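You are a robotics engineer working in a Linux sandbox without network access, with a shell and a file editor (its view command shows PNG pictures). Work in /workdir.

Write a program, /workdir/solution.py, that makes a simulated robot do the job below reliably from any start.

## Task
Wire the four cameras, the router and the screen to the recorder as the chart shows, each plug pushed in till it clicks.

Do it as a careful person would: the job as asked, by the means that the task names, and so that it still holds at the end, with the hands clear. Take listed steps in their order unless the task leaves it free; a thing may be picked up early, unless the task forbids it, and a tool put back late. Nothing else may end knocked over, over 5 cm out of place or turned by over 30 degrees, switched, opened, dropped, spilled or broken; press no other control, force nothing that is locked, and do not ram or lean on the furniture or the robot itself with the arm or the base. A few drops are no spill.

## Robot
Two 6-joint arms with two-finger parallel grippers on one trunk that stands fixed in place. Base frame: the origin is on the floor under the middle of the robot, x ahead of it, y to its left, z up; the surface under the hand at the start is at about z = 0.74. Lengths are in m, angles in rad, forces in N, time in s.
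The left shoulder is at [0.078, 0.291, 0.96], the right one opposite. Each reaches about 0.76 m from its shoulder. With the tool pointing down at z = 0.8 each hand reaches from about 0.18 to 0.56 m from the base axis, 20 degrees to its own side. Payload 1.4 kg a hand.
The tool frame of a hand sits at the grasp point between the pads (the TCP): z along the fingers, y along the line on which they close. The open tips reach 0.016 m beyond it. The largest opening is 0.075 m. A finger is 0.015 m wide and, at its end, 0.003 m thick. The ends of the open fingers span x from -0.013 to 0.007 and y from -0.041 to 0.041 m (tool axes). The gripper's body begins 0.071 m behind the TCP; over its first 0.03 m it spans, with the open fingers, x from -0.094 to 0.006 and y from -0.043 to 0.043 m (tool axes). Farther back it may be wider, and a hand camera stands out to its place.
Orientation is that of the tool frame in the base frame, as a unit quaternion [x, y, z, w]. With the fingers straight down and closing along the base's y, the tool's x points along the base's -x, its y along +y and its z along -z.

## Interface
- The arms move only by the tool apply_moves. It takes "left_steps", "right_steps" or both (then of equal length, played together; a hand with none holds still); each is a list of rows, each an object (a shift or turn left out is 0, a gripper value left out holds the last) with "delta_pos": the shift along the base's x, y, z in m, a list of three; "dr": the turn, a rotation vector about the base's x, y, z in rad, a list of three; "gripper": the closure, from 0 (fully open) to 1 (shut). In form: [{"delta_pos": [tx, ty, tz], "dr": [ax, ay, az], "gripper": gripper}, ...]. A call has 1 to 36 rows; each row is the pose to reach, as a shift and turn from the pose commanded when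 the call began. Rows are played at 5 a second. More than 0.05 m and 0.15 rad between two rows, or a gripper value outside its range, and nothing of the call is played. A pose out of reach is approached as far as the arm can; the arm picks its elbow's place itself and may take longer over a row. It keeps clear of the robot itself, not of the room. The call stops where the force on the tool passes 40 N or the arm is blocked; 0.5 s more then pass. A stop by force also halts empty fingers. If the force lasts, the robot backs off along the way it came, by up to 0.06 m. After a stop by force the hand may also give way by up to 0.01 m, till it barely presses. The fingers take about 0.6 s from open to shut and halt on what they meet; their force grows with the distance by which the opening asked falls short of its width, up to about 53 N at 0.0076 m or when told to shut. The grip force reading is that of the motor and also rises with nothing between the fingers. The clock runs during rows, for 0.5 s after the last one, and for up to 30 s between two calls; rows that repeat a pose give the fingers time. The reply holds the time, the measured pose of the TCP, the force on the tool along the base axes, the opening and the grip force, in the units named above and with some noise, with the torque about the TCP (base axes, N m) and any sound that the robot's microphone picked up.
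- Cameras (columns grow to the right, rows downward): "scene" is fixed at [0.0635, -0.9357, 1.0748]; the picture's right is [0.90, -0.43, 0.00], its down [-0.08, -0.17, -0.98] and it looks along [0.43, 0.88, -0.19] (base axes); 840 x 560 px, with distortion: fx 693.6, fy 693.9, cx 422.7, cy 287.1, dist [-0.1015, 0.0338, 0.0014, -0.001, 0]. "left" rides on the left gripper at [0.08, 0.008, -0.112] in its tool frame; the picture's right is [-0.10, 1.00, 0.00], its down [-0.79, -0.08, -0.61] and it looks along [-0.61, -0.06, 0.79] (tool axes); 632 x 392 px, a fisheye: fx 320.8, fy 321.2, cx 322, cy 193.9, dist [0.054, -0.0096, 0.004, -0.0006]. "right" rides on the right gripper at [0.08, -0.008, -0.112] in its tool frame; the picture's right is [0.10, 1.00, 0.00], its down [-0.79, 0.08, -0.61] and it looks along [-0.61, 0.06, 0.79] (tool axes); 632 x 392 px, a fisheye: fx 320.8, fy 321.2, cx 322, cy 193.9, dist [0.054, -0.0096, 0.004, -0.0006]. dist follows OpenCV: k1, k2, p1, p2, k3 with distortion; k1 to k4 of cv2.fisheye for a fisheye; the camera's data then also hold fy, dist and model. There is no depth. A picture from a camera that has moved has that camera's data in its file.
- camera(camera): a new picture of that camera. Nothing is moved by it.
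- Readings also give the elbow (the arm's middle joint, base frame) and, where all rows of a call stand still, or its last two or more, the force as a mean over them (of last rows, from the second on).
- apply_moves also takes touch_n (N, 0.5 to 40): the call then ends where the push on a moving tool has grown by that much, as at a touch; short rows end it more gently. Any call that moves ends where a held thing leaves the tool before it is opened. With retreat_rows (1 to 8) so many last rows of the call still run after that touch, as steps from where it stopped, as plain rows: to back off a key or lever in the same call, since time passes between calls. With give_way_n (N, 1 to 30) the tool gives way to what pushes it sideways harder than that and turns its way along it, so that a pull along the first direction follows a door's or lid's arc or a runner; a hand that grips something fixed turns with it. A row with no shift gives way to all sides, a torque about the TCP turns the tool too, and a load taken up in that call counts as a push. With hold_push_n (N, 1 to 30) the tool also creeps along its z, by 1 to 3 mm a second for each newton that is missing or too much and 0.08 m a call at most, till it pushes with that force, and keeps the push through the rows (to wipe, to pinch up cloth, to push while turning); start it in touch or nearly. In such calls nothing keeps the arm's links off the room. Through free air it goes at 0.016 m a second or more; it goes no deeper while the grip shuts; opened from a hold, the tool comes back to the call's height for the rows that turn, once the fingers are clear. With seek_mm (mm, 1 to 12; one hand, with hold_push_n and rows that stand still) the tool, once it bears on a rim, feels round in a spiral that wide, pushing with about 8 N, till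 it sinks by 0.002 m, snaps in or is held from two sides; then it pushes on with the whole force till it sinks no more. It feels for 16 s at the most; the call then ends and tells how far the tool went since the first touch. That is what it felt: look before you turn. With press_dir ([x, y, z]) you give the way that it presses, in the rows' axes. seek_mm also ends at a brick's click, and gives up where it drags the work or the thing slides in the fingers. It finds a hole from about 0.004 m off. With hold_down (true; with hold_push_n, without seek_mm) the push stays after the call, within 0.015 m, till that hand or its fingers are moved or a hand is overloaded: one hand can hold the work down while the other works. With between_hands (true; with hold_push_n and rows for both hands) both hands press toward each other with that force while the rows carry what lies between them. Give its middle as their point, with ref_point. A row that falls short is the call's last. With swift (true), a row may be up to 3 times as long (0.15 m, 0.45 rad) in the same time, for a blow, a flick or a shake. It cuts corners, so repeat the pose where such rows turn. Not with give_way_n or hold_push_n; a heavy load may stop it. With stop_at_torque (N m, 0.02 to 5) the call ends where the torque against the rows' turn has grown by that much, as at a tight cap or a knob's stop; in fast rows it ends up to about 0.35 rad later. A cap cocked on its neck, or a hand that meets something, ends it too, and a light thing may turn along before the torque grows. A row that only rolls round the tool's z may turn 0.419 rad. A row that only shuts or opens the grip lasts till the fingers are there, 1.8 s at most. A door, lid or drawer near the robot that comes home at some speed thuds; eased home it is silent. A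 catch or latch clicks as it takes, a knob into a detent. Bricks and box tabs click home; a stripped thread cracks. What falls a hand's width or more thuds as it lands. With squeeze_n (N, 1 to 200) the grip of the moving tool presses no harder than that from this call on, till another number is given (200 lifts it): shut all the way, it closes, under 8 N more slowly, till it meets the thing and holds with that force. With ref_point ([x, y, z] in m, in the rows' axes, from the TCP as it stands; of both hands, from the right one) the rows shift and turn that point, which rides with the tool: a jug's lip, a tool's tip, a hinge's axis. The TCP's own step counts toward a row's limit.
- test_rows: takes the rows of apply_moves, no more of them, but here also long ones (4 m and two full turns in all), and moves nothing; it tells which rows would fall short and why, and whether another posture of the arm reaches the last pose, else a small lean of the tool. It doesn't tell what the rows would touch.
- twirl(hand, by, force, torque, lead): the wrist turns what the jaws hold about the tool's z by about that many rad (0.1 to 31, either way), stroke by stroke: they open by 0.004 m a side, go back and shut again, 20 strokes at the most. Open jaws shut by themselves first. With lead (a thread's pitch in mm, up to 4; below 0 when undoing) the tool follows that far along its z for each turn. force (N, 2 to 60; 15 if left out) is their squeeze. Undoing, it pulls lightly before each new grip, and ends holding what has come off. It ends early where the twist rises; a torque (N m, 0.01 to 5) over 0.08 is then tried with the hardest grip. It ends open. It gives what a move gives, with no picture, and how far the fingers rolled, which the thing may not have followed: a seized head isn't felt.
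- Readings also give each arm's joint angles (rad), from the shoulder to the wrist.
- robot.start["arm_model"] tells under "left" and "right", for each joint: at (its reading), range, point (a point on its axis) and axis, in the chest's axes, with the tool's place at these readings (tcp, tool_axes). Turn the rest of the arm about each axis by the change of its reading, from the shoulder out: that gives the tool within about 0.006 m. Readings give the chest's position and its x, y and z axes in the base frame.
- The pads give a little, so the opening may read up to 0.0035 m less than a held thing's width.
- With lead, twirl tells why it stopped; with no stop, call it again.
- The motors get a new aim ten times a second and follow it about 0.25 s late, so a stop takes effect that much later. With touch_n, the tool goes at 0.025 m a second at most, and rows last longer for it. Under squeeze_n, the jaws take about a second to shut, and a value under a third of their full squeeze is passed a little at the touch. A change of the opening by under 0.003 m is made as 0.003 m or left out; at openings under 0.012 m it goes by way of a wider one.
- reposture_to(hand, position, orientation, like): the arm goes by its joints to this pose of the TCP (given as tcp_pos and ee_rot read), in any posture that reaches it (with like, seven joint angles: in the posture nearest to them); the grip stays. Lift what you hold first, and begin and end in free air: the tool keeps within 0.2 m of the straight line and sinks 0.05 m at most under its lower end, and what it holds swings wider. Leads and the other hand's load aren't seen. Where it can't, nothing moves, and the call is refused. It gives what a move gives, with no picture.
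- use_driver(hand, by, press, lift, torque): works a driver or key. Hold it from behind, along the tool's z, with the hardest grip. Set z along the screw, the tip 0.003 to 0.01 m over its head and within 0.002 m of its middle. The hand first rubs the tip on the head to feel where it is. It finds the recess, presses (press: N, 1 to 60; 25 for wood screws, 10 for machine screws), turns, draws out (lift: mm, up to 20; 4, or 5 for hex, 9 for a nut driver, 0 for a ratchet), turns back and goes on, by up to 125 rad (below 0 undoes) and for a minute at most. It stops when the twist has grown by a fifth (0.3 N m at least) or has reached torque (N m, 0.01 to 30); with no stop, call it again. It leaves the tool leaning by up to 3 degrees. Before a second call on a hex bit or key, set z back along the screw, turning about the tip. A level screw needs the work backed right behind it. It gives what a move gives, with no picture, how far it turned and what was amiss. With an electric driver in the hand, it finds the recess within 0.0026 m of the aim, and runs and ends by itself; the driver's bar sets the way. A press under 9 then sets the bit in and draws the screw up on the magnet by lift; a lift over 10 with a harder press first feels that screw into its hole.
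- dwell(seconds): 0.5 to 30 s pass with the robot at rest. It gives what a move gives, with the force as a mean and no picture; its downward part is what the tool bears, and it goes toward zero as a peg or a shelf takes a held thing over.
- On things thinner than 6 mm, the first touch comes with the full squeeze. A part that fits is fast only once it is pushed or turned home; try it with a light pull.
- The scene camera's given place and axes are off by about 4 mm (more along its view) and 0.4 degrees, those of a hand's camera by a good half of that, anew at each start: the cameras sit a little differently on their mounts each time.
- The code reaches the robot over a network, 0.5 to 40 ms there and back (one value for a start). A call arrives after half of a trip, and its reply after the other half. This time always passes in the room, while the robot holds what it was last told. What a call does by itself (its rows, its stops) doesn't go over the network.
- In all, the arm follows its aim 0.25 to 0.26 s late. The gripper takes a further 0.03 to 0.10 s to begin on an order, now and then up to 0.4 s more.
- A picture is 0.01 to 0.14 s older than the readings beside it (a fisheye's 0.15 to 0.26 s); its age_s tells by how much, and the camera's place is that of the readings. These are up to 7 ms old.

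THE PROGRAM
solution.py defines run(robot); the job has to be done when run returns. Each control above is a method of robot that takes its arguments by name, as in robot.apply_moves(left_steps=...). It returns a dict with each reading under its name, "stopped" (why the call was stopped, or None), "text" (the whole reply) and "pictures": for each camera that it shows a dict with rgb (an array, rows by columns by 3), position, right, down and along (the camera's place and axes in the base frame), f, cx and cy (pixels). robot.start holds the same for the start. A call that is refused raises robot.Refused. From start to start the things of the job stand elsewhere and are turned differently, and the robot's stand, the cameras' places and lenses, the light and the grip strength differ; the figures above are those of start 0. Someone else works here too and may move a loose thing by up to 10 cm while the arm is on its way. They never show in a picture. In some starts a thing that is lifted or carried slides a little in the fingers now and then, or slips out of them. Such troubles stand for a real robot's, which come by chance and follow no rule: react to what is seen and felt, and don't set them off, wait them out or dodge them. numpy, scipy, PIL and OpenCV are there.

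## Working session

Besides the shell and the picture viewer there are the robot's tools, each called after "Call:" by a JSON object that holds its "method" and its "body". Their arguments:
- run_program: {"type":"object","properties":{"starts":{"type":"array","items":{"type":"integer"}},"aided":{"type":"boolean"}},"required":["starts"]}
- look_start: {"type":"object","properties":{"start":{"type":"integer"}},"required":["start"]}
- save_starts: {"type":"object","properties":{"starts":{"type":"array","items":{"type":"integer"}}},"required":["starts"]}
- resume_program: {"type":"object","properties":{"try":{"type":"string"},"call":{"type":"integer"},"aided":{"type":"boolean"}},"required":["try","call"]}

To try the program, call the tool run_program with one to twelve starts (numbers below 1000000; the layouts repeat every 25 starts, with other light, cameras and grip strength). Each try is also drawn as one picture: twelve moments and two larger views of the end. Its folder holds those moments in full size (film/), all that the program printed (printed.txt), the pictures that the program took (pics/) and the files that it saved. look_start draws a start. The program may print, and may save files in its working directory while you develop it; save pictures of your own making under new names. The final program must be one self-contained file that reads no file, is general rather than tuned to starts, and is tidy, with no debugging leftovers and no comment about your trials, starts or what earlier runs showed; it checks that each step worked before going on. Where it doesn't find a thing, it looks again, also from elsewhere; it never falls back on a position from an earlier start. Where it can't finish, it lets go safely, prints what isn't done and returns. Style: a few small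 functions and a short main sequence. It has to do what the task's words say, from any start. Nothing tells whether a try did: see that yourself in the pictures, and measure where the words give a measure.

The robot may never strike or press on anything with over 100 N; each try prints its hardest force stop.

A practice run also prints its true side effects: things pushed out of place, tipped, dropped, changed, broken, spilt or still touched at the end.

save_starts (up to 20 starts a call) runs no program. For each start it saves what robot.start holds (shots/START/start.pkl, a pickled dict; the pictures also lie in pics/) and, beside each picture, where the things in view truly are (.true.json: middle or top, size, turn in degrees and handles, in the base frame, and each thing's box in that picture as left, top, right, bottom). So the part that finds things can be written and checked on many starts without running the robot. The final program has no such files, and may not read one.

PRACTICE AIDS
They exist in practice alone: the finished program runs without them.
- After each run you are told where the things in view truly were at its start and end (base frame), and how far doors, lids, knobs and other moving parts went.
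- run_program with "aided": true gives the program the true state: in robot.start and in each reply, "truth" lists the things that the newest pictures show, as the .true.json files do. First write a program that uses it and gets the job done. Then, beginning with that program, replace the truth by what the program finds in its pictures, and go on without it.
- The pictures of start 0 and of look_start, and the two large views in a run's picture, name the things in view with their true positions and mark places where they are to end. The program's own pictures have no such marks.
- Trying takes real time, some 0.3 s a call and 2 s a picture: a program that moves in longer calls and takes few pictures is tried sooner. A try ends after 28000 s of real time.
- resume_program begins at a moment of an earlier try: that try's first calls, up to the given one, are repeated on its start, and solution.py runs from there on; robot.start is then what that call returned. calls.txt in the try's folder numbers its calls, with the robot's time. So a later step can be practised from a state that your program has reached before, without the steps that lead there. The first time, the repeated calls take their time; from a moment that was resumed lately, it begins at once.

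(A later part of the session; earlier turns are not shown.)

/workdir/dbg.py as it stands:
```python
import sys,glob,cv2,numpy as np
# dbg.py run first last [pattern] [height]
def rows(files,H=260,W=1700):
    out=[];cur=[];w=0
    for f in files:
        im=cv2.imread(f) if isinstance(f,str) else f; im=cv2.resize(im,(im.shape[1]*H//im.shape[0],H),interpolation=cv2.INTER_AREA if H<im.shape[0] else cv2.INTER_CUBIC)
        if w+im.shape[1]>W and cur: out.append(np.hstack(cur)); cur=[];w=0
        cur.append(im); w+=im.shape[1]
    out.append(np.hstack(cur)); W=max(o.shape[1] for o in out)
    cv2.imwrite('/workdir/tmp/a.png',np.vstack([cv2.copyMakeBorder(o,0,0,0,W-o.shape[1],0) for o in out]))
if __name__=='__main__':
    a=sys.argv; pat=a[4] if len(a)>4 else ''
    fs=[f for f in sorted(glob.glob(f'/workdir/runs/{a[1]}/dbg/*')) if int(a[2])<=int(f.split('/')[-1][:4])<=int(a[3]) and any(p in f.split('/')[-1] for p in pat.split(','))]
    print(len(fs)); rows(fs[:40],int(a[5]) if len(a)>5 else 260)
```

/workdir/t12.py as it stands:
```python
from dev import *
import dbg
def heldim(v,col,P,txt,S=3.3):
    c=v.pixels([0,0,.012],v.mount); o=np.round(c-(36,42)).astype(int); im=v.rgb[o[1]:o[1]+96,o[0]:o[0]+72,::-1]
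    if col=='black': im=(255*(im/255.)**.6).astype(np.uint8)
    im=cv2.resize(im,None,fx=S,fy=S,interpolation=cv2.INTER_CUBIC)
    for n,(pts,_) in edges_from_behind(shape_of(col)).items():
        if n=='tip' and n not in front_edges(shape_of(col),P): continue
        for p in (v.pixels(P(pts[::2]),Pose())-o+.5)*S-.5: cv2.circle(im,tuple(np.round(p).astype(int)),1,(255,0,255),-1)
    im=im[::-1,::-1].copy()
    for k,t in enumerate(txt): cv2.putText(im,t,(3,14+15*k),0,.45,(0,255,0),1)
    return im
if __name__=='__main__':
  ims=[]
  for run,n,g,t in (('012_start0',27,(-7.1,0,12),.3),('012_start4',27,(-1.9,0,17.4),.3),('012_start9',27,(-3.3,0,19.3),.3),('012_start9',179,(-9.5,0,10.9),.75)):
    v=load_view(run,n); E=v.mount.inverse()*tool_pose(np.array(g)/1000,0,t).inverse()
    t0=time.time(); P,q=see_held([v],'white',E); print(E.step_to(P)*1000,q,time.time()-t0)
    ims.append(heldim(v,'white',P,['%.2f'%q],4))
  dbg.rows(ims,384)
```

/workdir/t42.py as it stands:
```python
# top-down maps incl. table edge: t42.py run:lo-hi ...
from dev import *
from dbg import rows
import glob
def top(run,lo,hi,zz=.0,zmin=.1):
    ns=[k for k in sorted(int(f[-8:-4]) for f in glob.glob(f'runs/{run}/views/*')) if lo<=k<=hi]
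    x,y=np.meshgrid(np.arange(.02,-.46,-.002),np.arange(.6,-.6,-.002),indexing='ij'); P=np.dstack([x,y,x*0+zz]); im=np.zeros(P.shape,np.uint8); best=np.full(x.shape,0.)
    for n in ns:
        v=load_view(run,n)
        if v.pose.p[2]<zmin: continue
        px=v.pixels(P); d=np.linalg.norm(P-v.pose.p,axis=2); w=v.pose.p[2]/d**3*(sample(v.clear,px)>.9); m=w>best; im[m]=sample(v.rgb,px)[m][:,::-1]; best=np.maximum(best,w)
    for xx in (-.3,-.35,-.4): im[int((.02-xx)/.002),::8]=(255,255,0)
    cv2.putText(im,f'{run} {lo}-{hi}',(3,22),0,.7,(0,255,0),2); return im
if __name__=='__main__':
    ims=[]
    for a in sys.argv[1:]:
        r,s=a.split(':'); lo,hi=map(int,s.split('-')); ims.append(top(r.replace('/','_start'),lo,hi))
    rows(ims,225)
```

View /workdir/runs/043_start205/film.png

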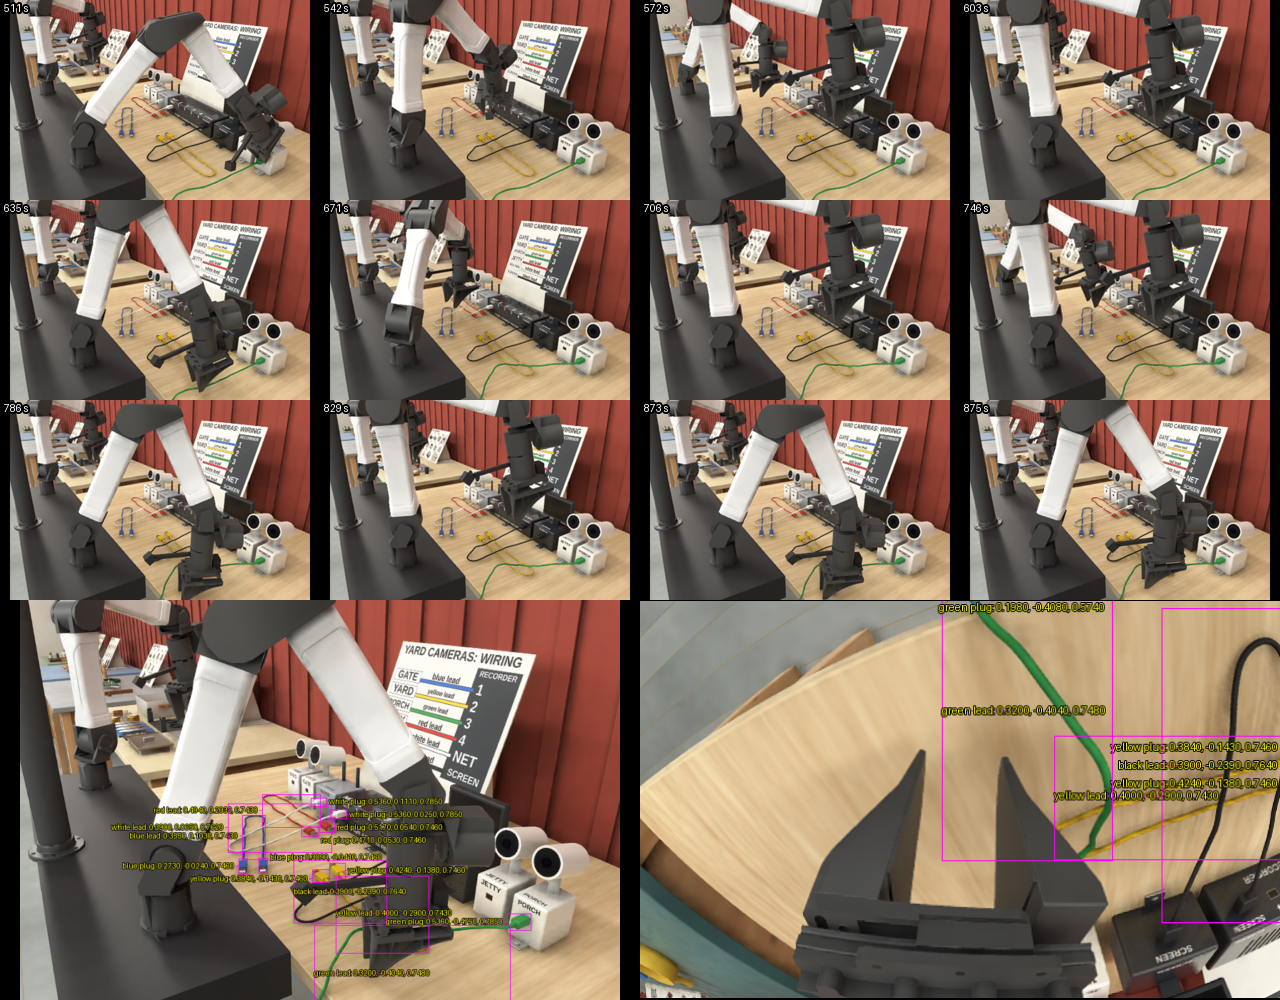

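```bash
cd /workdir && cut -c1-220 runs/043_start205/out.txt | grep -v "spot green" | head -50; cat src/40_plugs.py
```

```text
[  15  534.7] devices left True [ -0.    1.5  16.7  32.8   0.3   0.1 534.6 -94.2 739.5]
[  24  549.9] devices right True [ -2.4   4.5  11.6  -3.6 -16.2 -24.4 545.8 -88.7 737.6]
[  24  549.9] spot blue marks 12 []
[  24  549.9] spot blue marks 15 []
[  24  549.9] spot blue marks 10 []
[  24  549.9] spot blue marks 12 ['[-276.7   68.2    6.5] -115 q0.57']
[  24  549.9] spot blue marks 15 ['[-239.7   50.6    6.4] -115 q0.77']
[  24  549.9] spot blue marks 8 []
[  24  549.9] spot yellow marks 12 ['[-125.2  -54.     6.4] 91 q0.83', '[-165.1  -53.9    6.3] 92 q0.75']
[  24  549.9] spot yellow marks 15 ['[-124.8  -55.3    6.2] 93 q0.83', '[-164.9  -54.8    6.2] 93 q0.76']
[  24  549.9] spot yellow marks 10 []
[  24  549.9] spot yellow marks 12 ['[-125.5  -53.1    6.2] 90 q0.94', '[-165.9  -52.9    6.4] 91 q0.85']
[  24  549.9] spot yellow marks 15 ['[-165.1  -53.2    6.2] 92 q0.91', '[-124.9  -53.8    6.2] 92 q0.88']
[  24  549.9] spot yellow marks 8 []
[  24  549.9] spot red marks 12 ['[-32.1 144.1   6.3] -90 q0.95']
[  24  549.9] spot red marks 15 ['[-78.4 144.8   6.3] -87 q0.86']
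[  24  549.9] spot red marks 10 ['[-32.2 144.3   6.3] -91 q0.94', '[-78.6 144.1   6.3] -87 q0.93']
[  24  549.9] spot red marks 12 ['[-32.5 144.2   6.5] -91 q0.72']
[  24  549.9] spot red marks 15 ['[-32.3 144.5   6.5] -91 q0.66', '[-78.6 144.5   6.5] -88 q0.65']
[  24  549.9] spot red marks 8 []
[  24  549.9] spot white marks 12 []
[  24  549.9] spot white marks 15 []
[  24  549.9] spot white marks 10 []
[  24  549.9] spot white marks 12 ['[-325.6   11.6    6.5] -97 q0.56']
[  24  549.9] spot white marks 15 []
[  24  549.9] spot white marks 8 []
[  24  549.9] spot black marks 12 []
[  24  549.9] spot black marks 15 []
[  24  549.9] spot black marks 10 []
[  24  549.9] spot black marks 12 []
[  24  549.9] spot black marks 15 []
[  24  549.9] spot black marks 8 []
[  24  549.9] astray {'red', 'yellow'}
[  24  549.9] leads {'blue': '-240,51', 'yellow': '-145,-54', 'green': '-250,0', 'red': '-32,144', 'white': '-250,0', 'black': '-250,0'}
[  24  549.9] lag [array([ -6., -13.,  -6.,  13.,  -7., -13.]), array([ -1., -13.,  -9.,   7.,  -7.,  -6.])]
[  24  549.9] ===== 0 ('green', '3') {} resume at 24
[  43  582.4] travel failed left [-170.  -60.  140.] ypr[180.   17.2 180. ]
[  69  625.5] cord end green [-505.4 -425.4    6.5] -159
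[  69  625.5] grasp r at [-505. -425.] -159 q0.00 IND -280 t-0.25 rev l0 w0 o42 leeway 0.21 room 0.112 hazard 13.3
[  72  632.5] grasp r at [-505. -425.] -159 q0.00 IND -280 t-0.25 rev l0 w0 o42 leeway 0.21 room 0.112 hazard 13.3
[  75  638.8] down [0.6 0.  3.1] tipz 1.2 [-2.0, 2.8, 6.5] gap 21
[  76  640.3] shut 0.0021 55.5 pad [-279.6   28.     0.1] tilt -0.20 tipz 1.3
[  77  642.7] way down [-120.7 -226.3   20.1] 25 room 3
[  80  647.2] way down [-120.7 -226.3   20.1] 25 room 3
[  85  656.2] let go 22.2 [-127.  -219.3   53.5]
[  85  656.2] laid [-284.9 -448.6   39.4] ypr[-119.1    0.6   -1.3]
[ 108  688.1] travel failed left [-170.  -60.  140.] ypr[180.   17.2 180. ]
[ 120  701.7] cord end green [-499.7 -249.5    6.5] 159
[ 120  701.7] grasp r at [-500. -249.] 159 q0.00 IND -252 t-0.00 rev l0 w0 o42 leeway 0.25 room 0.121 hazard 13.3
[ 123  708.5] no grasp
# ---------------------------------------------------------------- plugs in pictures

@dataclass(frozen=True)
class Shape:
    """A plug about the middle of its body: x toward the nose, y across its wide face."""
    half: tuple          # half length, width and height of the body
    corner: float        # radius of the body's edges
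    boot: tuple          # length of the conical boot, its radius at the body and at the cord
    nose: float          # length of the metal nose
    nose_top: float      # half its height


NETWORK_PLUG = Shape((.014, .008, .0065), .002, (.012, .0051, .003), .013, .004)
SCREEN_PLUG = Shape((.014, .010, .0065), .002, (.012, .0051, .003), .010, .0023)
LYING_Z = .0065  # height of the middle of a plug that lies flat


def shape_of(colour):
    return SCREEN_PLUG if colour == "black" else NETWORK_PLUG


def outline(shape, eye):
    """Points on a plug's outline as seen from eye, their outward normals, and which lie on the boot."""
    core = np.array(shape.half) - shape.corner
    points, normals = [], []
    for along, (i, j) in enumerate([(1, 2), (0, 2), (0, 1)]):
        for a, b in product((-1, 1), repeat=2):
            if (a * eye[i] > core[i]) != (b * eye[j] > core[j]):
                edge = np.zeros((int(core[along] / .0006) + 1, 3))
                edge[:, along], edge[:, i], edge[:, j] = np.linspace(-1, 1, len(edge)), a, b
                normal = unit(np.cross(np.eye(3)[along], edge[0] * core - eye))
                normal *= np.sign(normal @ (edge[0] * core))
                points.append(edge * core + shape.corner * normal)
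                normals.append(np.tile(normal, (len(edge), 1)))
    body = sum(map(len, points))
    share = np.linspace(.1, .95, 10)[:, None]
    spine = (-shape.half[0] - share * shape.boot[0]) * (1, 0, 0)
    for side in (-1, 1):
        normal = side * unit(np.cross((1, 0, 0), eye))
        points.append(spine + (shape.boot[1] + share * (shape.boot[2] - shape.boot[1])) * normal)
        normals.append(np.tile(normal, (len(share), 1)))
    points, normals = np.vstack(points), np.vstack(normals)
    boot = np.arange(len(points)) >= body
    beside_body = ((points - eye) @ normals[:body].T).max(axis=1) > shape.corner + .001
    shown = ~boot | beside_body
    return points[shown], normals[shown], boot[shown]


def before_stem(eye, points):
    """Which of these points are seen against the plug's own boot or nose."""
    stem = np.array([(-.0165, .0045), (-.02, .004), (-.024, .0035), (.0185, .006), (.0215, .006)])
    offsets = np.cross(unit(points - eye)[:, None], stem[:, :1] * (1, 0, 0) - eye)
    return (np.linalg.norm(offsets, axis=2) < stem[:, 1]).any(axis=1)


def wood_colour(view):
    """The colour of the bare table in this view."""
    spots = [(x, y, 0) for x in np.arange(-.3, -.02, .01) for y in np.arange(-.45, .45, .01)]
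    pixels = view.pixels(spots)
    colours = sample(view.smooth, pixels)[sample(view.clear, pixels) > .5]
    return np.median(colours, axis=0) if len(colours) > 20 else np.array([190., 160, 120])


def paleness(r, g, b):
    """How far each pixel is on the way from the yellowish wood around it (0) to grey (1)."""
    pale = (b - g) / .3
    wood = ((abs(pale) < .45) & (abs(r - g) < .15) & (g > -.8)).astype(np.float32)
    around = [cv2.blur(cv2.blur(layer, (41, 41)), (41, 41)) for layer in (pale * wood, wood)]
    return pale - around[0] / (around[1] + .02)


def likeness(view, colour):
    """For each pixel, from 0 to 1, how much it looks like a lead of this colour."""
    if colour not in view.likenesses:
        wood = np.log(wood_colour(view) + 10).astype(np.float32)
        r, g, b = np.moveaxis(view.shades - wood, 2, 0)
        tint = wood[0] - wood[2]
        margins = {"blue": lambda: [(b - r - tint - .35) / .3, (b - g - .6 * tint - .1) / .2],
                   "green": lambda: [(g - r - .4 * tint - .2) / .25, (g - b + .6 * tint - .2) / .2],
                   "red": lambda: [(r - g - .5) / .3],
                   "yellow": lambda: [(g - b - .38) / .3, 1.8 - abs(r - g - .05) / .2, (g + 1) / .3],
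                   "white": lambda: [(paleness(r, g, b) - .28) / .25, (b + .4) / .2, (r + .7) / .2, (.3 - r + g) / .1],
                   "black": lambda: [(-r - .9) / .4, (-g - .8) / .4, (-b - .55) / .4, 2 - abs(r - g + .3 * tint) / .2]}
        view.likenesses[colour] = np.clip(.5 + np.min(margins[colour](), axis=0), 0, 1).astype(np.float32)
    return view.likenesses[colour]


def lead_mask(view, colour):
    """1 where a pixel belongs to a long stretch of this colour, rather than to a glint or a speck of shadow."""
    if colour not in view.leads:
        mask, grey = (likeness(view, colour) * view.clear > .4).astype(np.uint8), colour in ("white", "black")
        if grey:  # the blurred rim of a blue or green lead looks grey
            mask &= cv2.dilate(likeness(view, "blue") + likeness(view, "green"), np.ones((5, 5))) < .7
        mask = cv2.morphologyEx(mask, cv2.MORPH_OPEN, np.ones((2, 2)))
        _, labels, boxes, _ = cv2.connectedComponentsWithStats(mask)
        view.leads[colour] = (mask * (np.hypot(*boxes[:, 2:4].T) > (35 if grey else 10))[labels]).astype(np.float32)
    return view.leads[colour]


def covered(views, colours, points, unseen=.5):
    """For each point, whether a lead of these colours lies there in the newest view that shows it."""
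    result = np.full(np.shape(points)[:-1], unseen)
    for view in views:
        pixels = view.pixels(points)
        shown = (sample(view.clear, pixels) > .5) & (np.linalg.norm(points - view.pose.p, axis=-1) < .45)
        leads = np.max([sample(lead_mask(view, colour), pixels) for colour in colours], axis=0)
        result = np.where(shown, leads, result)
    return result


def find_edges(view, colour, pose, reach):
    """For points on the plug's expected outline, the nearby edges in the picture."""
    points, normals, _ = outline(shape_of(colour), pose.inverse()(view.pose.p))
    at = view.pixels(pose(points))
    out = unit(view.pixels(pose(points + 1e-4 * normals)) - at)
    offsets = np.arange(-reach - 2, reach + 2.1, .5)
    line = at[:, None] + offsets[:, None] * out[:, None]
    colours, like = sample(view.smooth, line), sample(likeness(view, colour), line)
    contrast = np.linalg.norm(colours[:, 6:-2] - colours[:, 2:-6], axis=2)
    drop = np.clip(like[:, :-8] - like[:, 8:], 0, 1)
    rows = np.arange(len(points))
    best = np.clip((contrast * np.minimum(drop, .4)).argmax(axis=1), 1, contrast.shape[1] - 2)
    before, peak, after = (contrast[rows, best + k] for k in (-1, 0, 1))
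    found = at + (offsets[best + 4] + .5 * np.clip(peak_offset(before, peak, after), -1, 1))[:, None] * out
    shown = sample(view.clear, at) > .5
    good = shown & (drop[rows, best] > .25) & (peak > 8) & (peak >= np.maximum(before, after))
    return points[good], found[good], out[good], shown.sum()


def fit_plug(views, colour, about, spread, reaches):
    """Fit the plug's outline to the views, near the pose about with this spread in its own axes.

    Returns its pose and the share of the outline that was found.
    """
    step, prior = np.zeros(6), np.diag(np.array(spread) ** -2.)
    for reach in reaches:
        edges = [(view, *find_edges(view, colour, about.nudged(step), reach)) for view in views]

        def misfit(s):
            trial = about.nudged(s)
            return np.concatenate([((view.pixels(trial(points)) - found) * out).sum(axis=1)
                                   for view, points, found, out, _ in edges])

        if len(misfit(step)) < 8:
            return about, 0.
        step, _ = robust_fit(lambda s: misfit(s) / (.2 + .15 * reach), step, prior, 4)
    return about.nudged(step), (abs(misfit(step)) < 1).sum() / sum(edge[-1] for edge in edges)


def nose_contrast(view, shape, pose, shifts):
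    """From 0 to 1, how much the metal nose, whatever it mirrors, stands out from what is beside it."""
    spine = np.array([(shape.half[0] + share * shape.nose, 0, .002) for share in (.55, .7, .85)])
    aside = .0105 * unit(np.cross((1, 0, 0), pose.inverse()(view.pose.p)))
    metal, *beside = (sample(view.shades, view.pixels(pose(spine + k * aside)) + shifts[:, None]) for k in (0, -1, 1))
    step = np.linalg.norm(beside - metal, axis=3).min(axis=0)
    return (step ** 2 / (step ** 2 + .02)).mean(axis=1)


def outline_contrast(view, colour, pose, shifts):
    """How well the colour fills the plug's outline, and no more, for each shift of it in the picture."""
    shape, eye = shape_of(colour), pose.inverse()(view.pose.p)
    points, normals, boot = outline(shape, eye)
    cord = [(-shape.half[0] - back, 0, 0) for back in (.004, .009, .014, .017, .02, .023)]
    ahead = [(shape.half[0] + front, 0, 0) for front in (.018, .021, .024)]
    inner, outer, behind, before = (sample(likeness(view, colour), view.pixels(pose(p)) + shifts[:, None])
                                    for p in (points - .0015 * normals, points + .002 * normals, cord, ahead))
    fill = inner - np.where(before_stem(eye, points + .002 * normals) & ~boot, .15, .9) * outer
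    return .55 * fill[:, ~boot].mean(axis=1) + .18 * fill[:, boot].sum(axis=1) / max(boot.sum(), 1) \
        + .17 * behind.mean(axis=1) - .12 * before.mean(axis=1) + .12 * nose_contrast(view, shape, pose, shifts)


@dataclass
class Sighting:
    pose: Pose
    quality: float
    view: View
    hidden: float = 0.  # length of the cord behind the plug that is out of sight or reach

    @property
    def lying(self):
        return level(self.pose.p, self.pose.heading)


def best_fills(view, colour, spot, yaws, steps):
    """For a plug that lies near this spot, and for each yaw: how well it can fit, and where."""
    scale = np.linalg.norm(spot - view.pose.p) / view.focal[0]
    shifts = np.array(list(product(steps / scale, repeat=2)))
    scores = np.array([outline_contrast(view, colour, level(spot, yaw), shifts) for yaw in yaws])
    return scores.max(axis=1), view.at_height(view.pixels(spot) + shifts[scores.argmax(axis=1)], LYING_Z)


def sight(view, colour, spot, yaw):
    """Fit a plug that lies about so."""
    yaws = yaw + np.linspace(-.16, .16, 5)
    scores, places = best_fills(view, colour, spot, yaws, np.linspace(-.004, .004, 9))
    guess = level(places[scores.argmax()], yaws[scores.argmax()])
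    pose, found = fit_plug([view], colour, guess, (.005, .005, .0003, .05, .02, .2), (3, 2))
    return Sighting(pose, (found + outline_contrast(view, colour, pose, np.zeros((1, 2)))[0]) / 2, view)


def spot_plugs(view, colour, near=None):
    """Loose plugs of this colour that the view shows on the table, the clearest first."""
    mask = (likeness(view, colour) * view.clear > .5).astype(np.uint8)
    thickness = cv2.distanceTransform(np.pad(cv2.medianBlur(mask, 3), 1), cv2.DIST_L2, 5)[1:-1, 1:-1]
    rows, columns = np.nonzero((thickness > 2.9) & (thickness >= cv2.dilate(thickness, np.ones((7, 7)))))
    spots = view.at_height(np.c_[columns, rows], LYING_Z)
    scale = np.linalg.norm(spots - view.pose.p, axis=1) / view.focal[0]
    radius = thickness[rows, columns] * scale
    on_table = (spots[:, 0] < -.005) & (spots[:, 0] > TABLE_EDGE) & (abs(spots[:, 1]) < .5)
    likely = on_table & (radius > .0042) & (radius < .015) & (scale < .0015)
    if near is not None:
        likely &= np.linalg.norm(spots - near, axis=1) < .035
    yaws = np.linspace(-np.pi, np.pi, 24, endpoint=False)
    tried, sightings = [], []
    for spot in spots[likely][np.argsort(-radius[likely])]:
        if len(tried) > 11 or any(np.linalg.norm(spot - other) < .012 for other in tried):
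            continue
        tried.append(spot)
        scores, places = best_fills(view, colour, spot, yaws, np.linspace(-.009, .009, 11))
        for i in (scores.argmax(), max((scores.argmax() + np.arange(11, 14)) % 24, key=lambda i: scores[i])):
            if scores[i] > max(.45, scores.max() - .15):
                sightings.append(sight(view, colour, places[i], yaws[i]))
    return distinct([s for s in sightings if s.quality > .55 and s.pose.p[0] + .02 * abs(s.pose.R[0, 0]) < -.003])


def distinct(sightings):
    kept = []
    for sighting in sorted(sightings, key=lambda s: -s.quality):
        if all(np.linalg.norm(sighting.pose.p - other.pose.p) > .014 for other in kept):
            kept.append(sighting)
    return kept


def cord_places(views, colour, sighting):
    """Places along a lying plug's cord, in the plug's frame, each with its distance along the cord."""
    plug, at, heading, bends = sighting.lying, -.026 - sighting.hidden, 0., np.linspace(-.5, .5, 21)
    for length in sighting.hidden + np.arange(.038, .24, .012):
        rays = at - np.outer(np.exp(1j * (heading + bends)), np.linspace(.003, .024, 8))
        like = covered(views, [colour], plug(flat(rays, -.003)), 0.).mean(axis=1)
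        if like.max() < .3:
            return
        heading += np.average(bends, weights=np.exp(15 * like - 3 * abs(bends)))
        at -= .012 * np.exp(1j * heading)
        yield level(flat(at, -.003), heading), length
```

```bash
cd /workdir && cat t49.py; cat hooks.py; ls runs/043_start205 runs/043_start205/views | head -100
```

```text
# t49.py item...: 036/166:1-20 (map), 036/166@435 (dbg scene nearest), 036/166#425 (hand view)
from t42 import *
ims=[]
for a in sys.argv[1:]:
    if ':' in a: r,s=a.split(':'); lo,hi=map(int,s.split('-')); ims.append(top(r.replace('/','_start'),lo,hi))
    elif '@' in a:
        r,s=a.split('@'); fs=glob.glob(f"runs/{r.replace('/','_start')}/dbg/*scene*"); ims.append(min(fs,key=lambda f:abs(int(f.split('/')[-1][:4])-int(s))))
    else:
        r,s=a.split('#'); run=r.replace('/','_start'); ns=sorted(int(f[-8:-4]) for f in glob.glob(f'runs/{run}/views/*')); n=max(k for k in ns if k<=int(s))
        v=load_view(run,n); im=overlay(v,[]); cv2.putText(im,f'{r} {n} {v.side[0]}',(3,24),0,.9,(0,255,0),2); ims.append(im)
rows(ims,int(os.environ.get('H',300)))
@after(core.Arm,'look')
def _(v,arm):
    LAST[0]=v; os.makedirs('views',exist_ok=True)
    pickle.dump(dict(side=arm.side,pose=(v.pose.p,v.pose.R),mount=(v.mount.p,v.mount.R),opening=v.opening,marks=v.marks,focal=v.focal,centre=v.centre,lens=v.lens,png=cv2.imencode('.png',v.rgb)[1]),open(f'views/{R[0].n+R[0].n0:04d}.pkl','wb'))
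@after(core,'find_devices')
def _(r,cell,arm): log('devices',arm.side,r,arm.model.state[:9]*1000)
@after(core,'spot_plugs')
def _(r,v,col,near=None):
    log('spot',col,'marks',len(v.marks),[f'{s.pose.p*1000} {np.degrees(s.pose.heading):.0f} q{s.quality:.2f}' for s in r]); snap('spot_'+col,v,[(col,s.pose,'%.2f'%s.quality) for s in r])
@after(core,'best_grasp')
def _(g,cell,job,s): log('no grasp') if g is None else log('grasp',g.arm.side[0],f'at {(s.pose.p[:2]*1000).round()} {np.degrees(s.pose.heading):.0f} q{s.quality:.2f}','D' if g.direct else 'IND','%.0f'%(g.place.p[0]*1000),'t%.2f'%np.arcsin(g.grip.R[0,2]),'rev'*int(g.grip.R[1,1]<0),f'l{g.lean} w{g.twist} o{g.opening*1000:.0f}','leeway %.2f room %.3f hazard %.1f'%(g.arm.leeway(g.tool(s.lying)),cell.clearance(g.tool(s.lying),g.opening),hazard(cell,job,s.lying,2*job.shape.half[1],2*job.shape.half[1]+.012)))
FIT=[None]
@after(core,'fit_plug')
def _(r,views,col,*a,**k):
    FIT[0]=r
    if r[0].p[2]>.03: log('seat',col,r[0].p*1000,'%.2f'%r[1],len(views))
    elif len(views)>1: log('refined',show(r[0]),'%.2f'%r[1],'marks',len(views[-1].marks)); snap('hover_'+col,views[-1],[(col,r[0],'%.2f'%r[1])],(r[0].p,(200,130)),2)
from t12 import heldim
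def gs(g): return f"pad {g(PAD)*1000} tilt {np.arcsin(g.R[0,2]):.2f}"
@after(core.Held,'__init__')
def _(r,h,*a): log('shut',h.arm.opening,h.arm.squeeze,gs(h.grip),'tipz %.1f'%(1000*h.arm.tool(hand_points(.016))[:,2].min()))
def hsnap(tag,v,col,P,t):
    cv2.imwrite(f'dbg/{R[0].n+R[0].n0:04d}_{tag}_{col}.jpg',heldim(v,col,P,[f'{R[0].n+R[0].n0} {tag}',t]),[1,92])
@after(core,'see_held')
def _(r,vs,col,E,*a):
    d=E.step_to(r[0]); log('measure %.2f'%r[1],d[:3]*1000,np.degrees(d[3:]),gs((vs[0].mount*r[0]).inverse())); hsnap('held',vs[-1],col,r[0],'%.2f'%r[1])
@after(core.Held,'slip')
def _(r,h,v):
    log('   slip',r@h.in_camera.R*1000,'marks',len(v.marks),'nose',h.arm.tool(h.nose)*1000); hsnap('slip',v,h.job.colour,h.in_camera.shifted(*r),'')
@after(core.Arm,'push')
def _(r,arm,poses,point,f0,f1): log('   push',f1,'nose',arm.tool(point)*1000,'ang',np.degrees(turn_vector(arm.tool.R@poses[-1].R.T)),arm.reply[arm.side+'_ft_force'])
@after(core.Arm,'read')
def _(r,arm,reply): arm.reply=reply
@after(core,'enter')
def _(r,h,o): log('enter',r,o,h.nose_error*1000,h.arm.reply[h.arm.side+'_ft_force'])
@after(core,'press_home')
def _(r,cell,h): log('press',r,h.nose_error*1000)
@after(core,'plug_in')
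def _(r,cell,h): log('PLUGGED' if r else 'FAILED',h.job.socket)
@after(core,'press_again')
def _(r,cell,job): log('REPRESSED',job.socket,job.socket in cell.filled)
@after(core,'lay_down')
def _(r,cell,h,*a): log('laid',show(h.arm.tool*h.grip.inverse()))
@after(core.Arm,'move')
def _(r,arm,*p,**k):
    if not r: log('move failed',arm.side,show(p[-1]))
@after(core.Arm,'follow')
def _(r,arm,angles,*p,**k):
    e=arm.model.q-angles[-1]
    if abs(e).max()>.045: log('   off',(e*1000).round(),arm.reply[arm.side+'_ft_force'],'tcp',arm.tool.p*1000)
@after(core.Held,'move_on')
def _(r,h,l): log('felt %.1f'%(l*1000))
@after(core,'draw_out')
def _(r,h): log('drawn',r,h.nose_error*1000)
@after(core,'check_seats')
def _(r,cell,jobs): log('doubtful',cell.begun,'open',set(SOCKET_Y)-cell.filled-cell.begun)
@after(core,'carry')
def _(r,cell,h,*p,**k):
    if not r: log('carry failed',h.arm.side,show(p[-1]))
@after(core,'way_down')
def _(r,cell,h): log('way down',r[-1].p*1000,'%.0f'%np.degrees(tool_yaw(r[-1])),'room %.0f'%(1000*elbow_room(cell,h.job,np.array(r[-1].spot))))
@after(core.Cell,'travel')
def _(r,cell,arm,*p,**k):
    if not r: log('travel failed',arm.side,show(p[-1]))

@after(core,'meeting_place')
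def _(r,cell,h,H): log('meet',r and show(r),'width %.1f'%(h.arm.opening*1000),gs(h.grip))
@after(core,'hold_nose')
def _(r,H,P,roll):
    log('nose',r,'%.1f'%(H.opening*1000),(P.inverse()*H.tool).p*1000)
    if os.path.exists('/workdir/tmp/more'): snap('xnose',H.picture(),[],(H.tool(PAD),(160,130)),2)
@after(core,'grip_anew')
def _(r,h,P): log('anew %.1f'%(h.arm.opening*1000),(P.inverse()*h.arm.tool)(PAD)*1000)
@after(core,'regrip')
def _(r,cell,h): log('REGRIP',r)
@after(core,'best_swing')
def _(r,cell,j,g): log('swing',j.colour,r and [show(p) for p in r])
@after(core,'let_go')
def _(r,arm): log('let go %.1f'%(arm.opening*1000-12),arm.tool.p*1000)
@after(core,'cord_end')
def _(r,cell,j): log('cord end',j.colour,r.pose.p*1000,'%.0f'%np.degrees(r.pose.heading))
@after(core,'note_leads')
def _(r,cell): log('astray',cell.astray); log('leads',{k:'%.0f,%.0f'%(v.real*1000,v.imag*1000) for k,v in cell.last_seen.items()})
@after(core,'gather')
def _(r,cell,j): log('GATHERED',j.colour,j.attempts,[f'{(s.pose.p[:2]*1000).round()}' for s in cell.sightings])
@after(core,'dress')
def _(r,cell,c): log('DRESSED',c)
@after(core.Setback,'__init__')
def _(r,s,t): log('setback',t)


def scene(tag):
    os.makedirs('dbg',exist_ok=True); im=R[0].camera(camera='scene')['pictures']['scene']['rgb'][100:480,100:760,::-1].copy()
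    cv2.putText(im,f'{R[0].n+R[0].n0} {tag}',(3,24),0,.9,(0,255,0),2); cv2.imwrite(f'dbg/{R[0].n+R[0].n0:04d}_scene_{tag}.jpg',im,[1,92])
@after(core,'find_middle')
def _(r,cell,j): log('middle',j.hand.side,np.round(r[0]*1000),'%.0f'%np.degrees(r[1]))
@after(core,'open_spot')
def _(r,cell,j,*a): log('open spot',np.round(r*1000),'room %.0f'%(1000*elbow_room(cell,j,np.array(r))))
@after(core,'haul')
def _(r,cell,j,o): log('HAULED',j.hand.side)
@after(core,'carry')
def _(r,cell,h,*p,**k):
    if h.job.hand:
        log('hauling',r,h.arm.tool.p*1000,h.arm.opening,(h.arm.lag*1000).round())
        if p[-1].p[2]>.2: scene('high')
if os.path.exists('/workdir/tmp/quick'):
    def wire(cell):
        CELL[0]=cell; j=Job('red','JETTY'); core.bring_across(cell,j); cell.park(); core.survey(cell,j)
    core.wire=wire

@after(core,'set_down')
def _(r,g,P):
    if g.behind:
        a=g.arm; log('down',((P*g.place).inverse()*a.tool)(PAD)*1000,'tipz %.1f'%(1000*a.tool(hand_points(round(a.opening,3)))[:,2].min()),a.reply[a.side+'_ft_force'],'gap %.0f'%(1000*a.model.body_gap(a.model.q)))
        if os.path.exists('/workdir/tmp/more'): snap('down',a.picture(),[])
@after(core.Held,'__init__')
def _(r,h,*a):
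    if h.grasp.behind and os.path.exists('/workdir/tmp/more'): snap('shut',h.arm.picture(),[])
runs/043_start205:
calls.pkl
calls.txt
dbg
film
film.png
out.txt
pics
printed.txt
solution.py
state_24.pkl
views

runs/043_start205/views:
0010.pkl
0012.pkl
0014.pkl
0019.pkl
0021.pkl
0023.pkl
0026.pkl
0028.pkl
0030.pkl
0032.pkl
0034.pkl
0037.pkl
0040.pkl
0043.pkl
0045.pkl
0048.pkl
0051.pkl
0054.pkl
0057.pkl
0060.pkl
0063.pkl
0066.pkl
0069.pkl
0072.pkl
0080.pkl
0087.pkl
0089.pkl
0091.pkl
0093.pkl
0095.pkl
0097.pkl
0099.pkl
0101.pkl
0103.pkl
0105.pkl
0108.pkl
0110.pkl
0112.pkl
0114.pkl
0116.pkl
0118.pkl
0120.pkl
0123.pkl
0131.pkl
0133.pkl
0135.pkl
0137.pkl
0139.pkl
0141.pkl
0144.pkl
0146.pkl
0148.pkl
0150.pkl
0152.pkl
0155.pkl
0157.pkl
0159.pkl
0161.pkl
0164.pkl
0166.pkl
0168.pkl
0171.pkl
0179.pkl
0181.pkl
0183.pkl
0185.pkl
0187.pkl
0190.pkl
0192.pkl
0195.pkl
0197.pkl
0200.pkl
0202.pkl
0205.pkl
0207.pkl
0209.pkl
0211.pkl
0214.pkl
0216.pkl
0218.pkl
0221.pkl
```

```bash
cd /workdir && cat t42.py | head -60; python3 t49.py 043/205:87-120 043/205:87-123 043/205#123 043/205#120 043/205#171 043/205#221
```

```text
# top-down maps incl. table edge: t42.py run:lo-hi ...
from dev import *
from dbg import rows
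import glob
def top(run,lo,hi,zz=.0,zmin=.1):
    ns=[k for k in sorted(int(f[-8:-4]) for f in glob.glob(f'runs/{run}/views/*')) if lo<=k<=hi]
    x,y=np.meshgrid(np.arange(.02,-.46,-.002),np.arange(.6,-.6,-.002),indexing='ij'); P=np.dstack([x,y,x*0+zz]); im=np.zeros(P.shape,np.uint8); best=np.full(x.shape,0.)
    for n in ns:
        v=load_view(run,n)
        if v.pose.p[2]<zmin: continue
        px=v.pixels(P); d=np.linalg.norm(P-v.pose.p,axis=2); w=v.pose.p[2]/d**3*(sample(v.clear,px)>.9); m=w>best; im[m]=sample(v.rgb,px)[m][:,::-1]; best=np.maximum(best,w)
    for xx in (-.3,-.35,-.4): im[int((.02-xx)/.002),::8]=(255,255,0)
    cv2.putText(im,f'{run} {lo}-{hi}',(3,22),0,.7,(0,255,0),2); return im
if __name__=='__main__':
    ims=[]
    for a in sys.argv[1:]:
        r,s=a.split(':'); lo,hi=map(int,s.split('-')); ims.append(top(r.replace('/','_start'),lo,hi))
    rows(ims,225)
```

View /workdir/tmp/a.png

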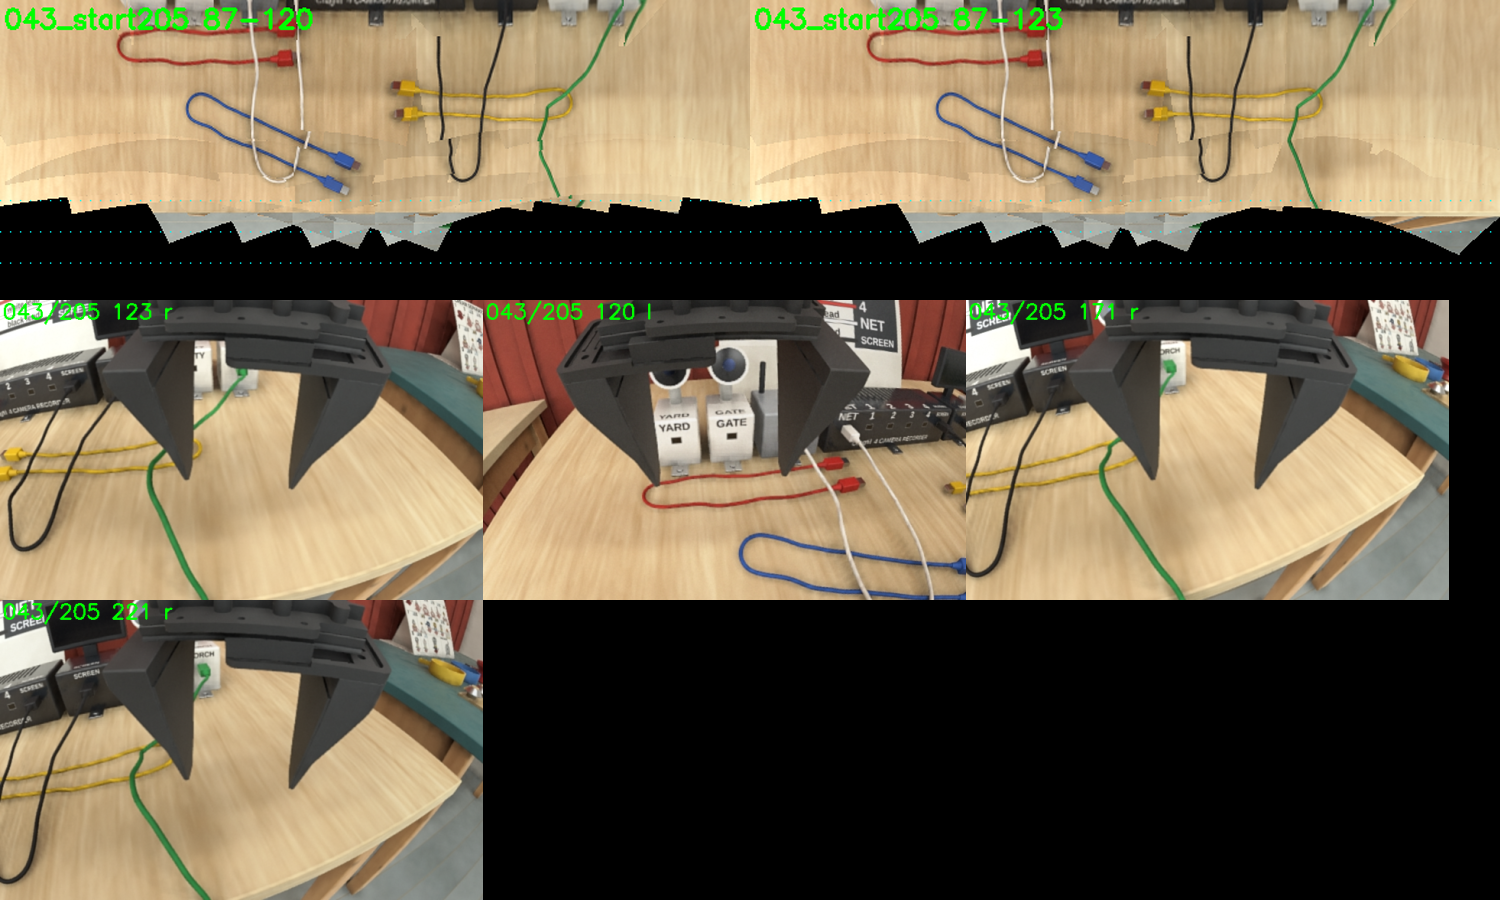

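```bash
cd /workdir && cat pv.py; cat runs/038_start205/printed.txt; sed -n '255,345p' runs/038_start205/calls.txt | cut -c1-110 | awk 'NR%3==0'; python3 pv.py 038/205 380 512 1
```

```text
# pv.py 038/206 t0 t1 [step] : hand pictures of a self-contained run between two times
from dev import *
from dbg import rows
import glob,json
d='runs/'+sys.argv[1].replace('/','_start'); t0,t1=map(float,sys.argv[2:4]); step=int(sys.argv[4]) if len(sys.argv)>4 else 1
C=[l.split() for l in open(d+'/calls.txt') if l[0].isdigit()]
T=[float(c[1]) for c in C if c[3]=='camera']
F=sorted(glob.glob(d+'/pics/*.png'),key=lambda f:int(os.path.basename(f).split('_')[0]))[3:]
print(len(T),len(F))
ims=[]
for t,f in [(t,f) for t,f in zip(T,F) if t0<=t<=t1][::step]:
    im=cv2.imread(f)[::-1,::-1].copy(); p=json.load(open(f[:-4]+'.json'))['position']
    cv2.putText(im,f'{t:.0f} {os.path.basename(f)[:-4]} {p[0]:.2f} {p[1]:.2f} {p[2]:.2f}',(3,24),0,.9,(0,255,0),2); ims.append(im)
rows(ims,int(os.environ.get('H',230)))
green lead to 3: the fingers did not close on the lead alone
green lead to 3: the fingers did not close on the lead alone
green lead to 3: the fingers did not close on the lead alone
green lead to 3: the fingers did not close on the lead alone
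257 391.3 s camera
260 397.9 s apply_moves
263 401.4 s apply_moves
266 406.4 s apply_moves
269 410.9 s apply_moves
272 412.9 s camera
275 417.2 s apply_moves
278 420.3 s camera
281 426.4 s apply_moves
284 430.9 s apply_moves
287 437.1 s apply_moves
290 443.5 s apply_moves
293 447.4 s apply_moves
296 451.4 s apply_moves
299 458.3 s apply_moves
302 462.4 s apply_moves
305 470.0 s apply_moves
308 475.0 s apply_moves
311 477.1 s camera
314 482.6 s apply_moves
317 485.7 s camera
320 491.3 s apply_moves
323 494.0 s camera
326 499.2 s apply_moves
329 502.3 s camera
332 505.1 s apply_moves
335 506.6 s camera
338 510.9 s apply_moves
341 515.6 s apply_moves
344 517.5 s camera
367 367
```

View /workdir/tmp/a.png

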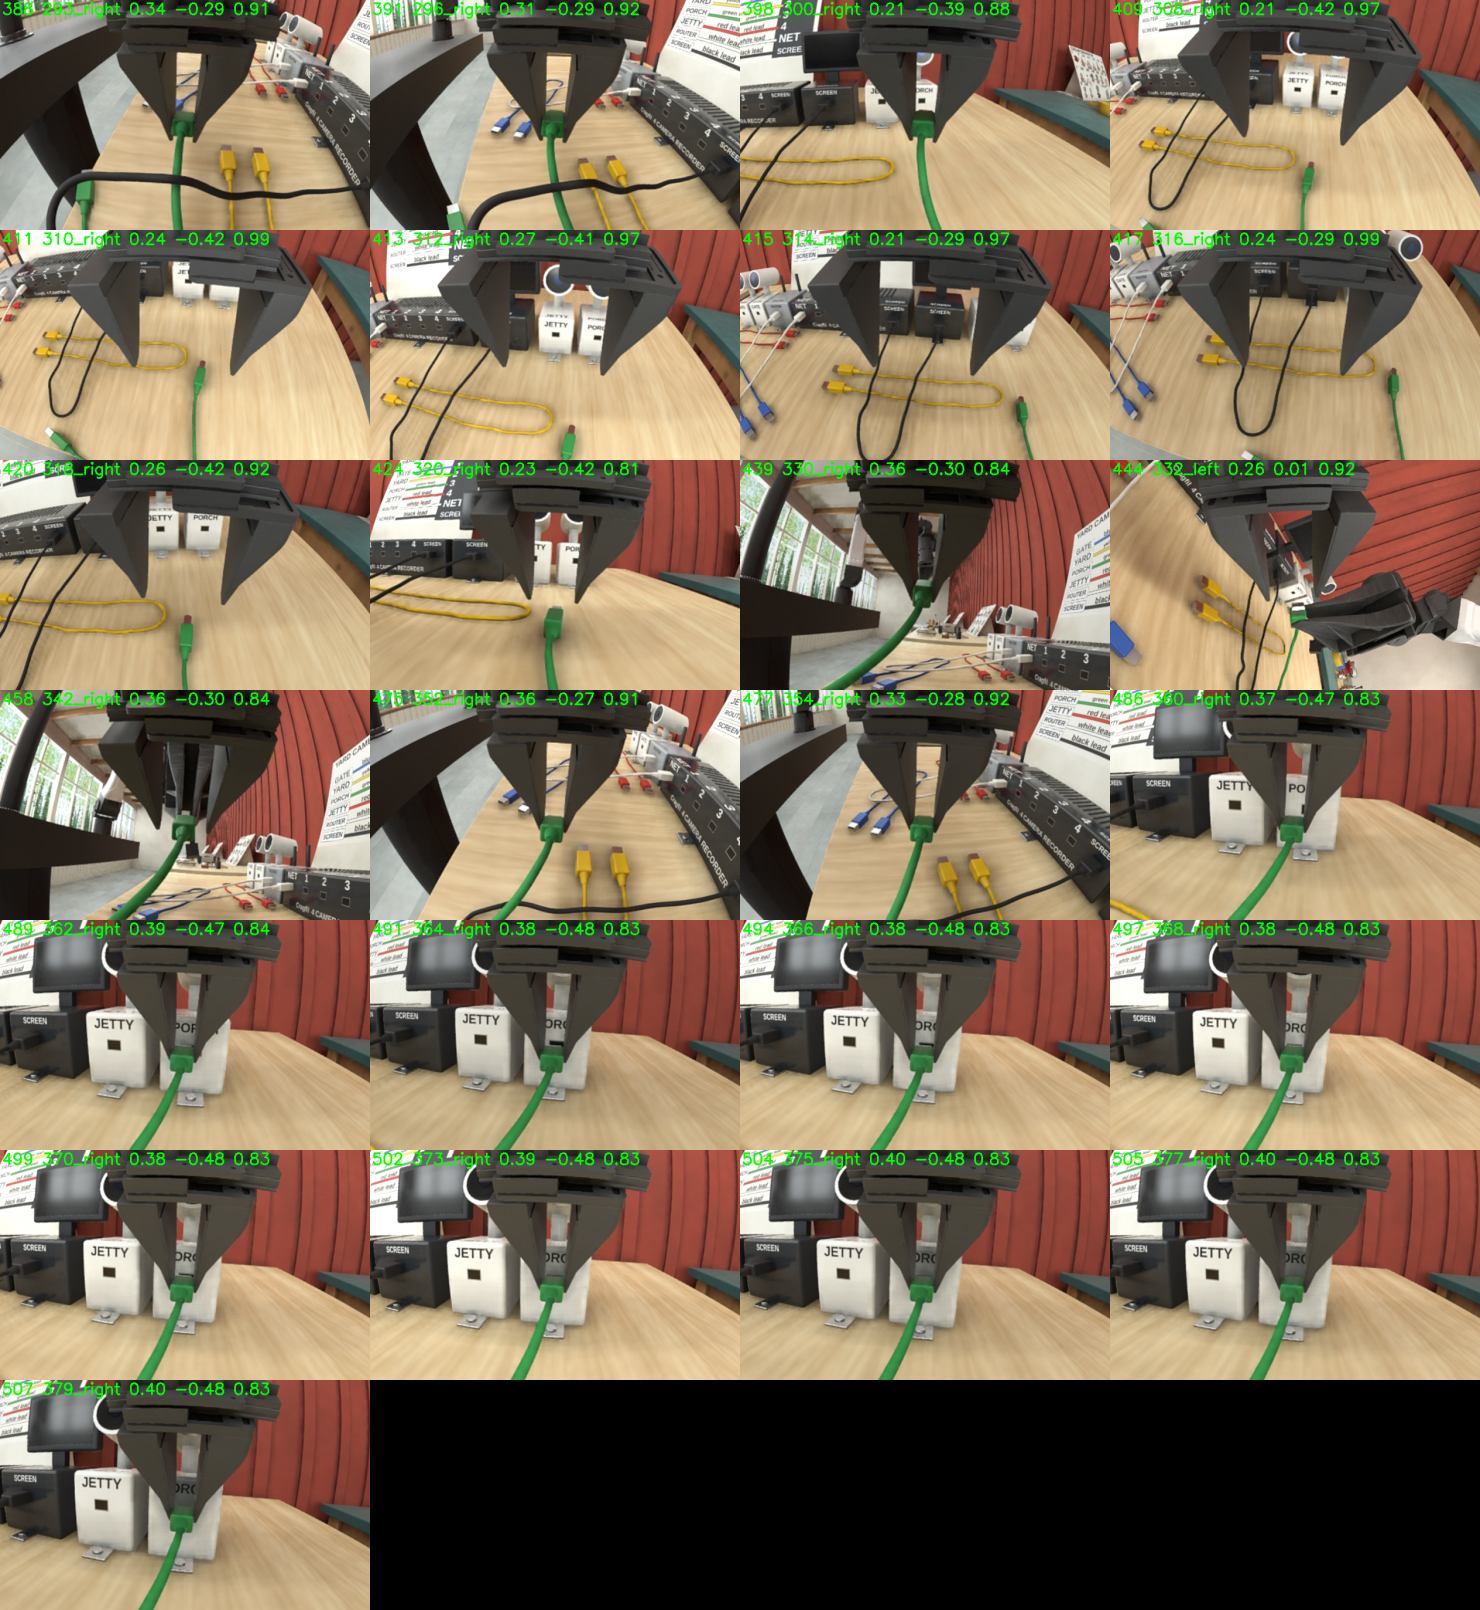

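```bash
cd /workdir && python3 pv.py 038/205 290 392 1; cp tmp/a.png tmp/b.png; cat runs/038_start212/printed.txt; grep -E "^(840|860|883) " runs/038_start212/calls.txt
```

```text
367 367
yellow lead to YARD: the fingers did not close on the lead alone
red lead to JETTY: the fingers did not close on the lead alone
red lead to 4: the fingers did not close on the lead alone
red lead to 4: the fingers did not close on the lead alone
red lead to 4: the fingers did not close on the lead alone
red lead to 4: the fingers did not close on the lead alone
red lead to 4: the fingers did not close on the lead alone
red lead to 4: a cord holds the plug back
red lead to 4: the fingers did not close on the lead alone
red lead to 4: the fingers did not close on the lead alone
red lead to 4: the fingers did not close on the lead alone
red lead to 4: the fingers did not close on the lead alone
red lead to 4: no hand can get at the plug
840 1272.4 s apply_moves
860 1300.9 s apply_moves
883 1328.9 s apply_moves
```

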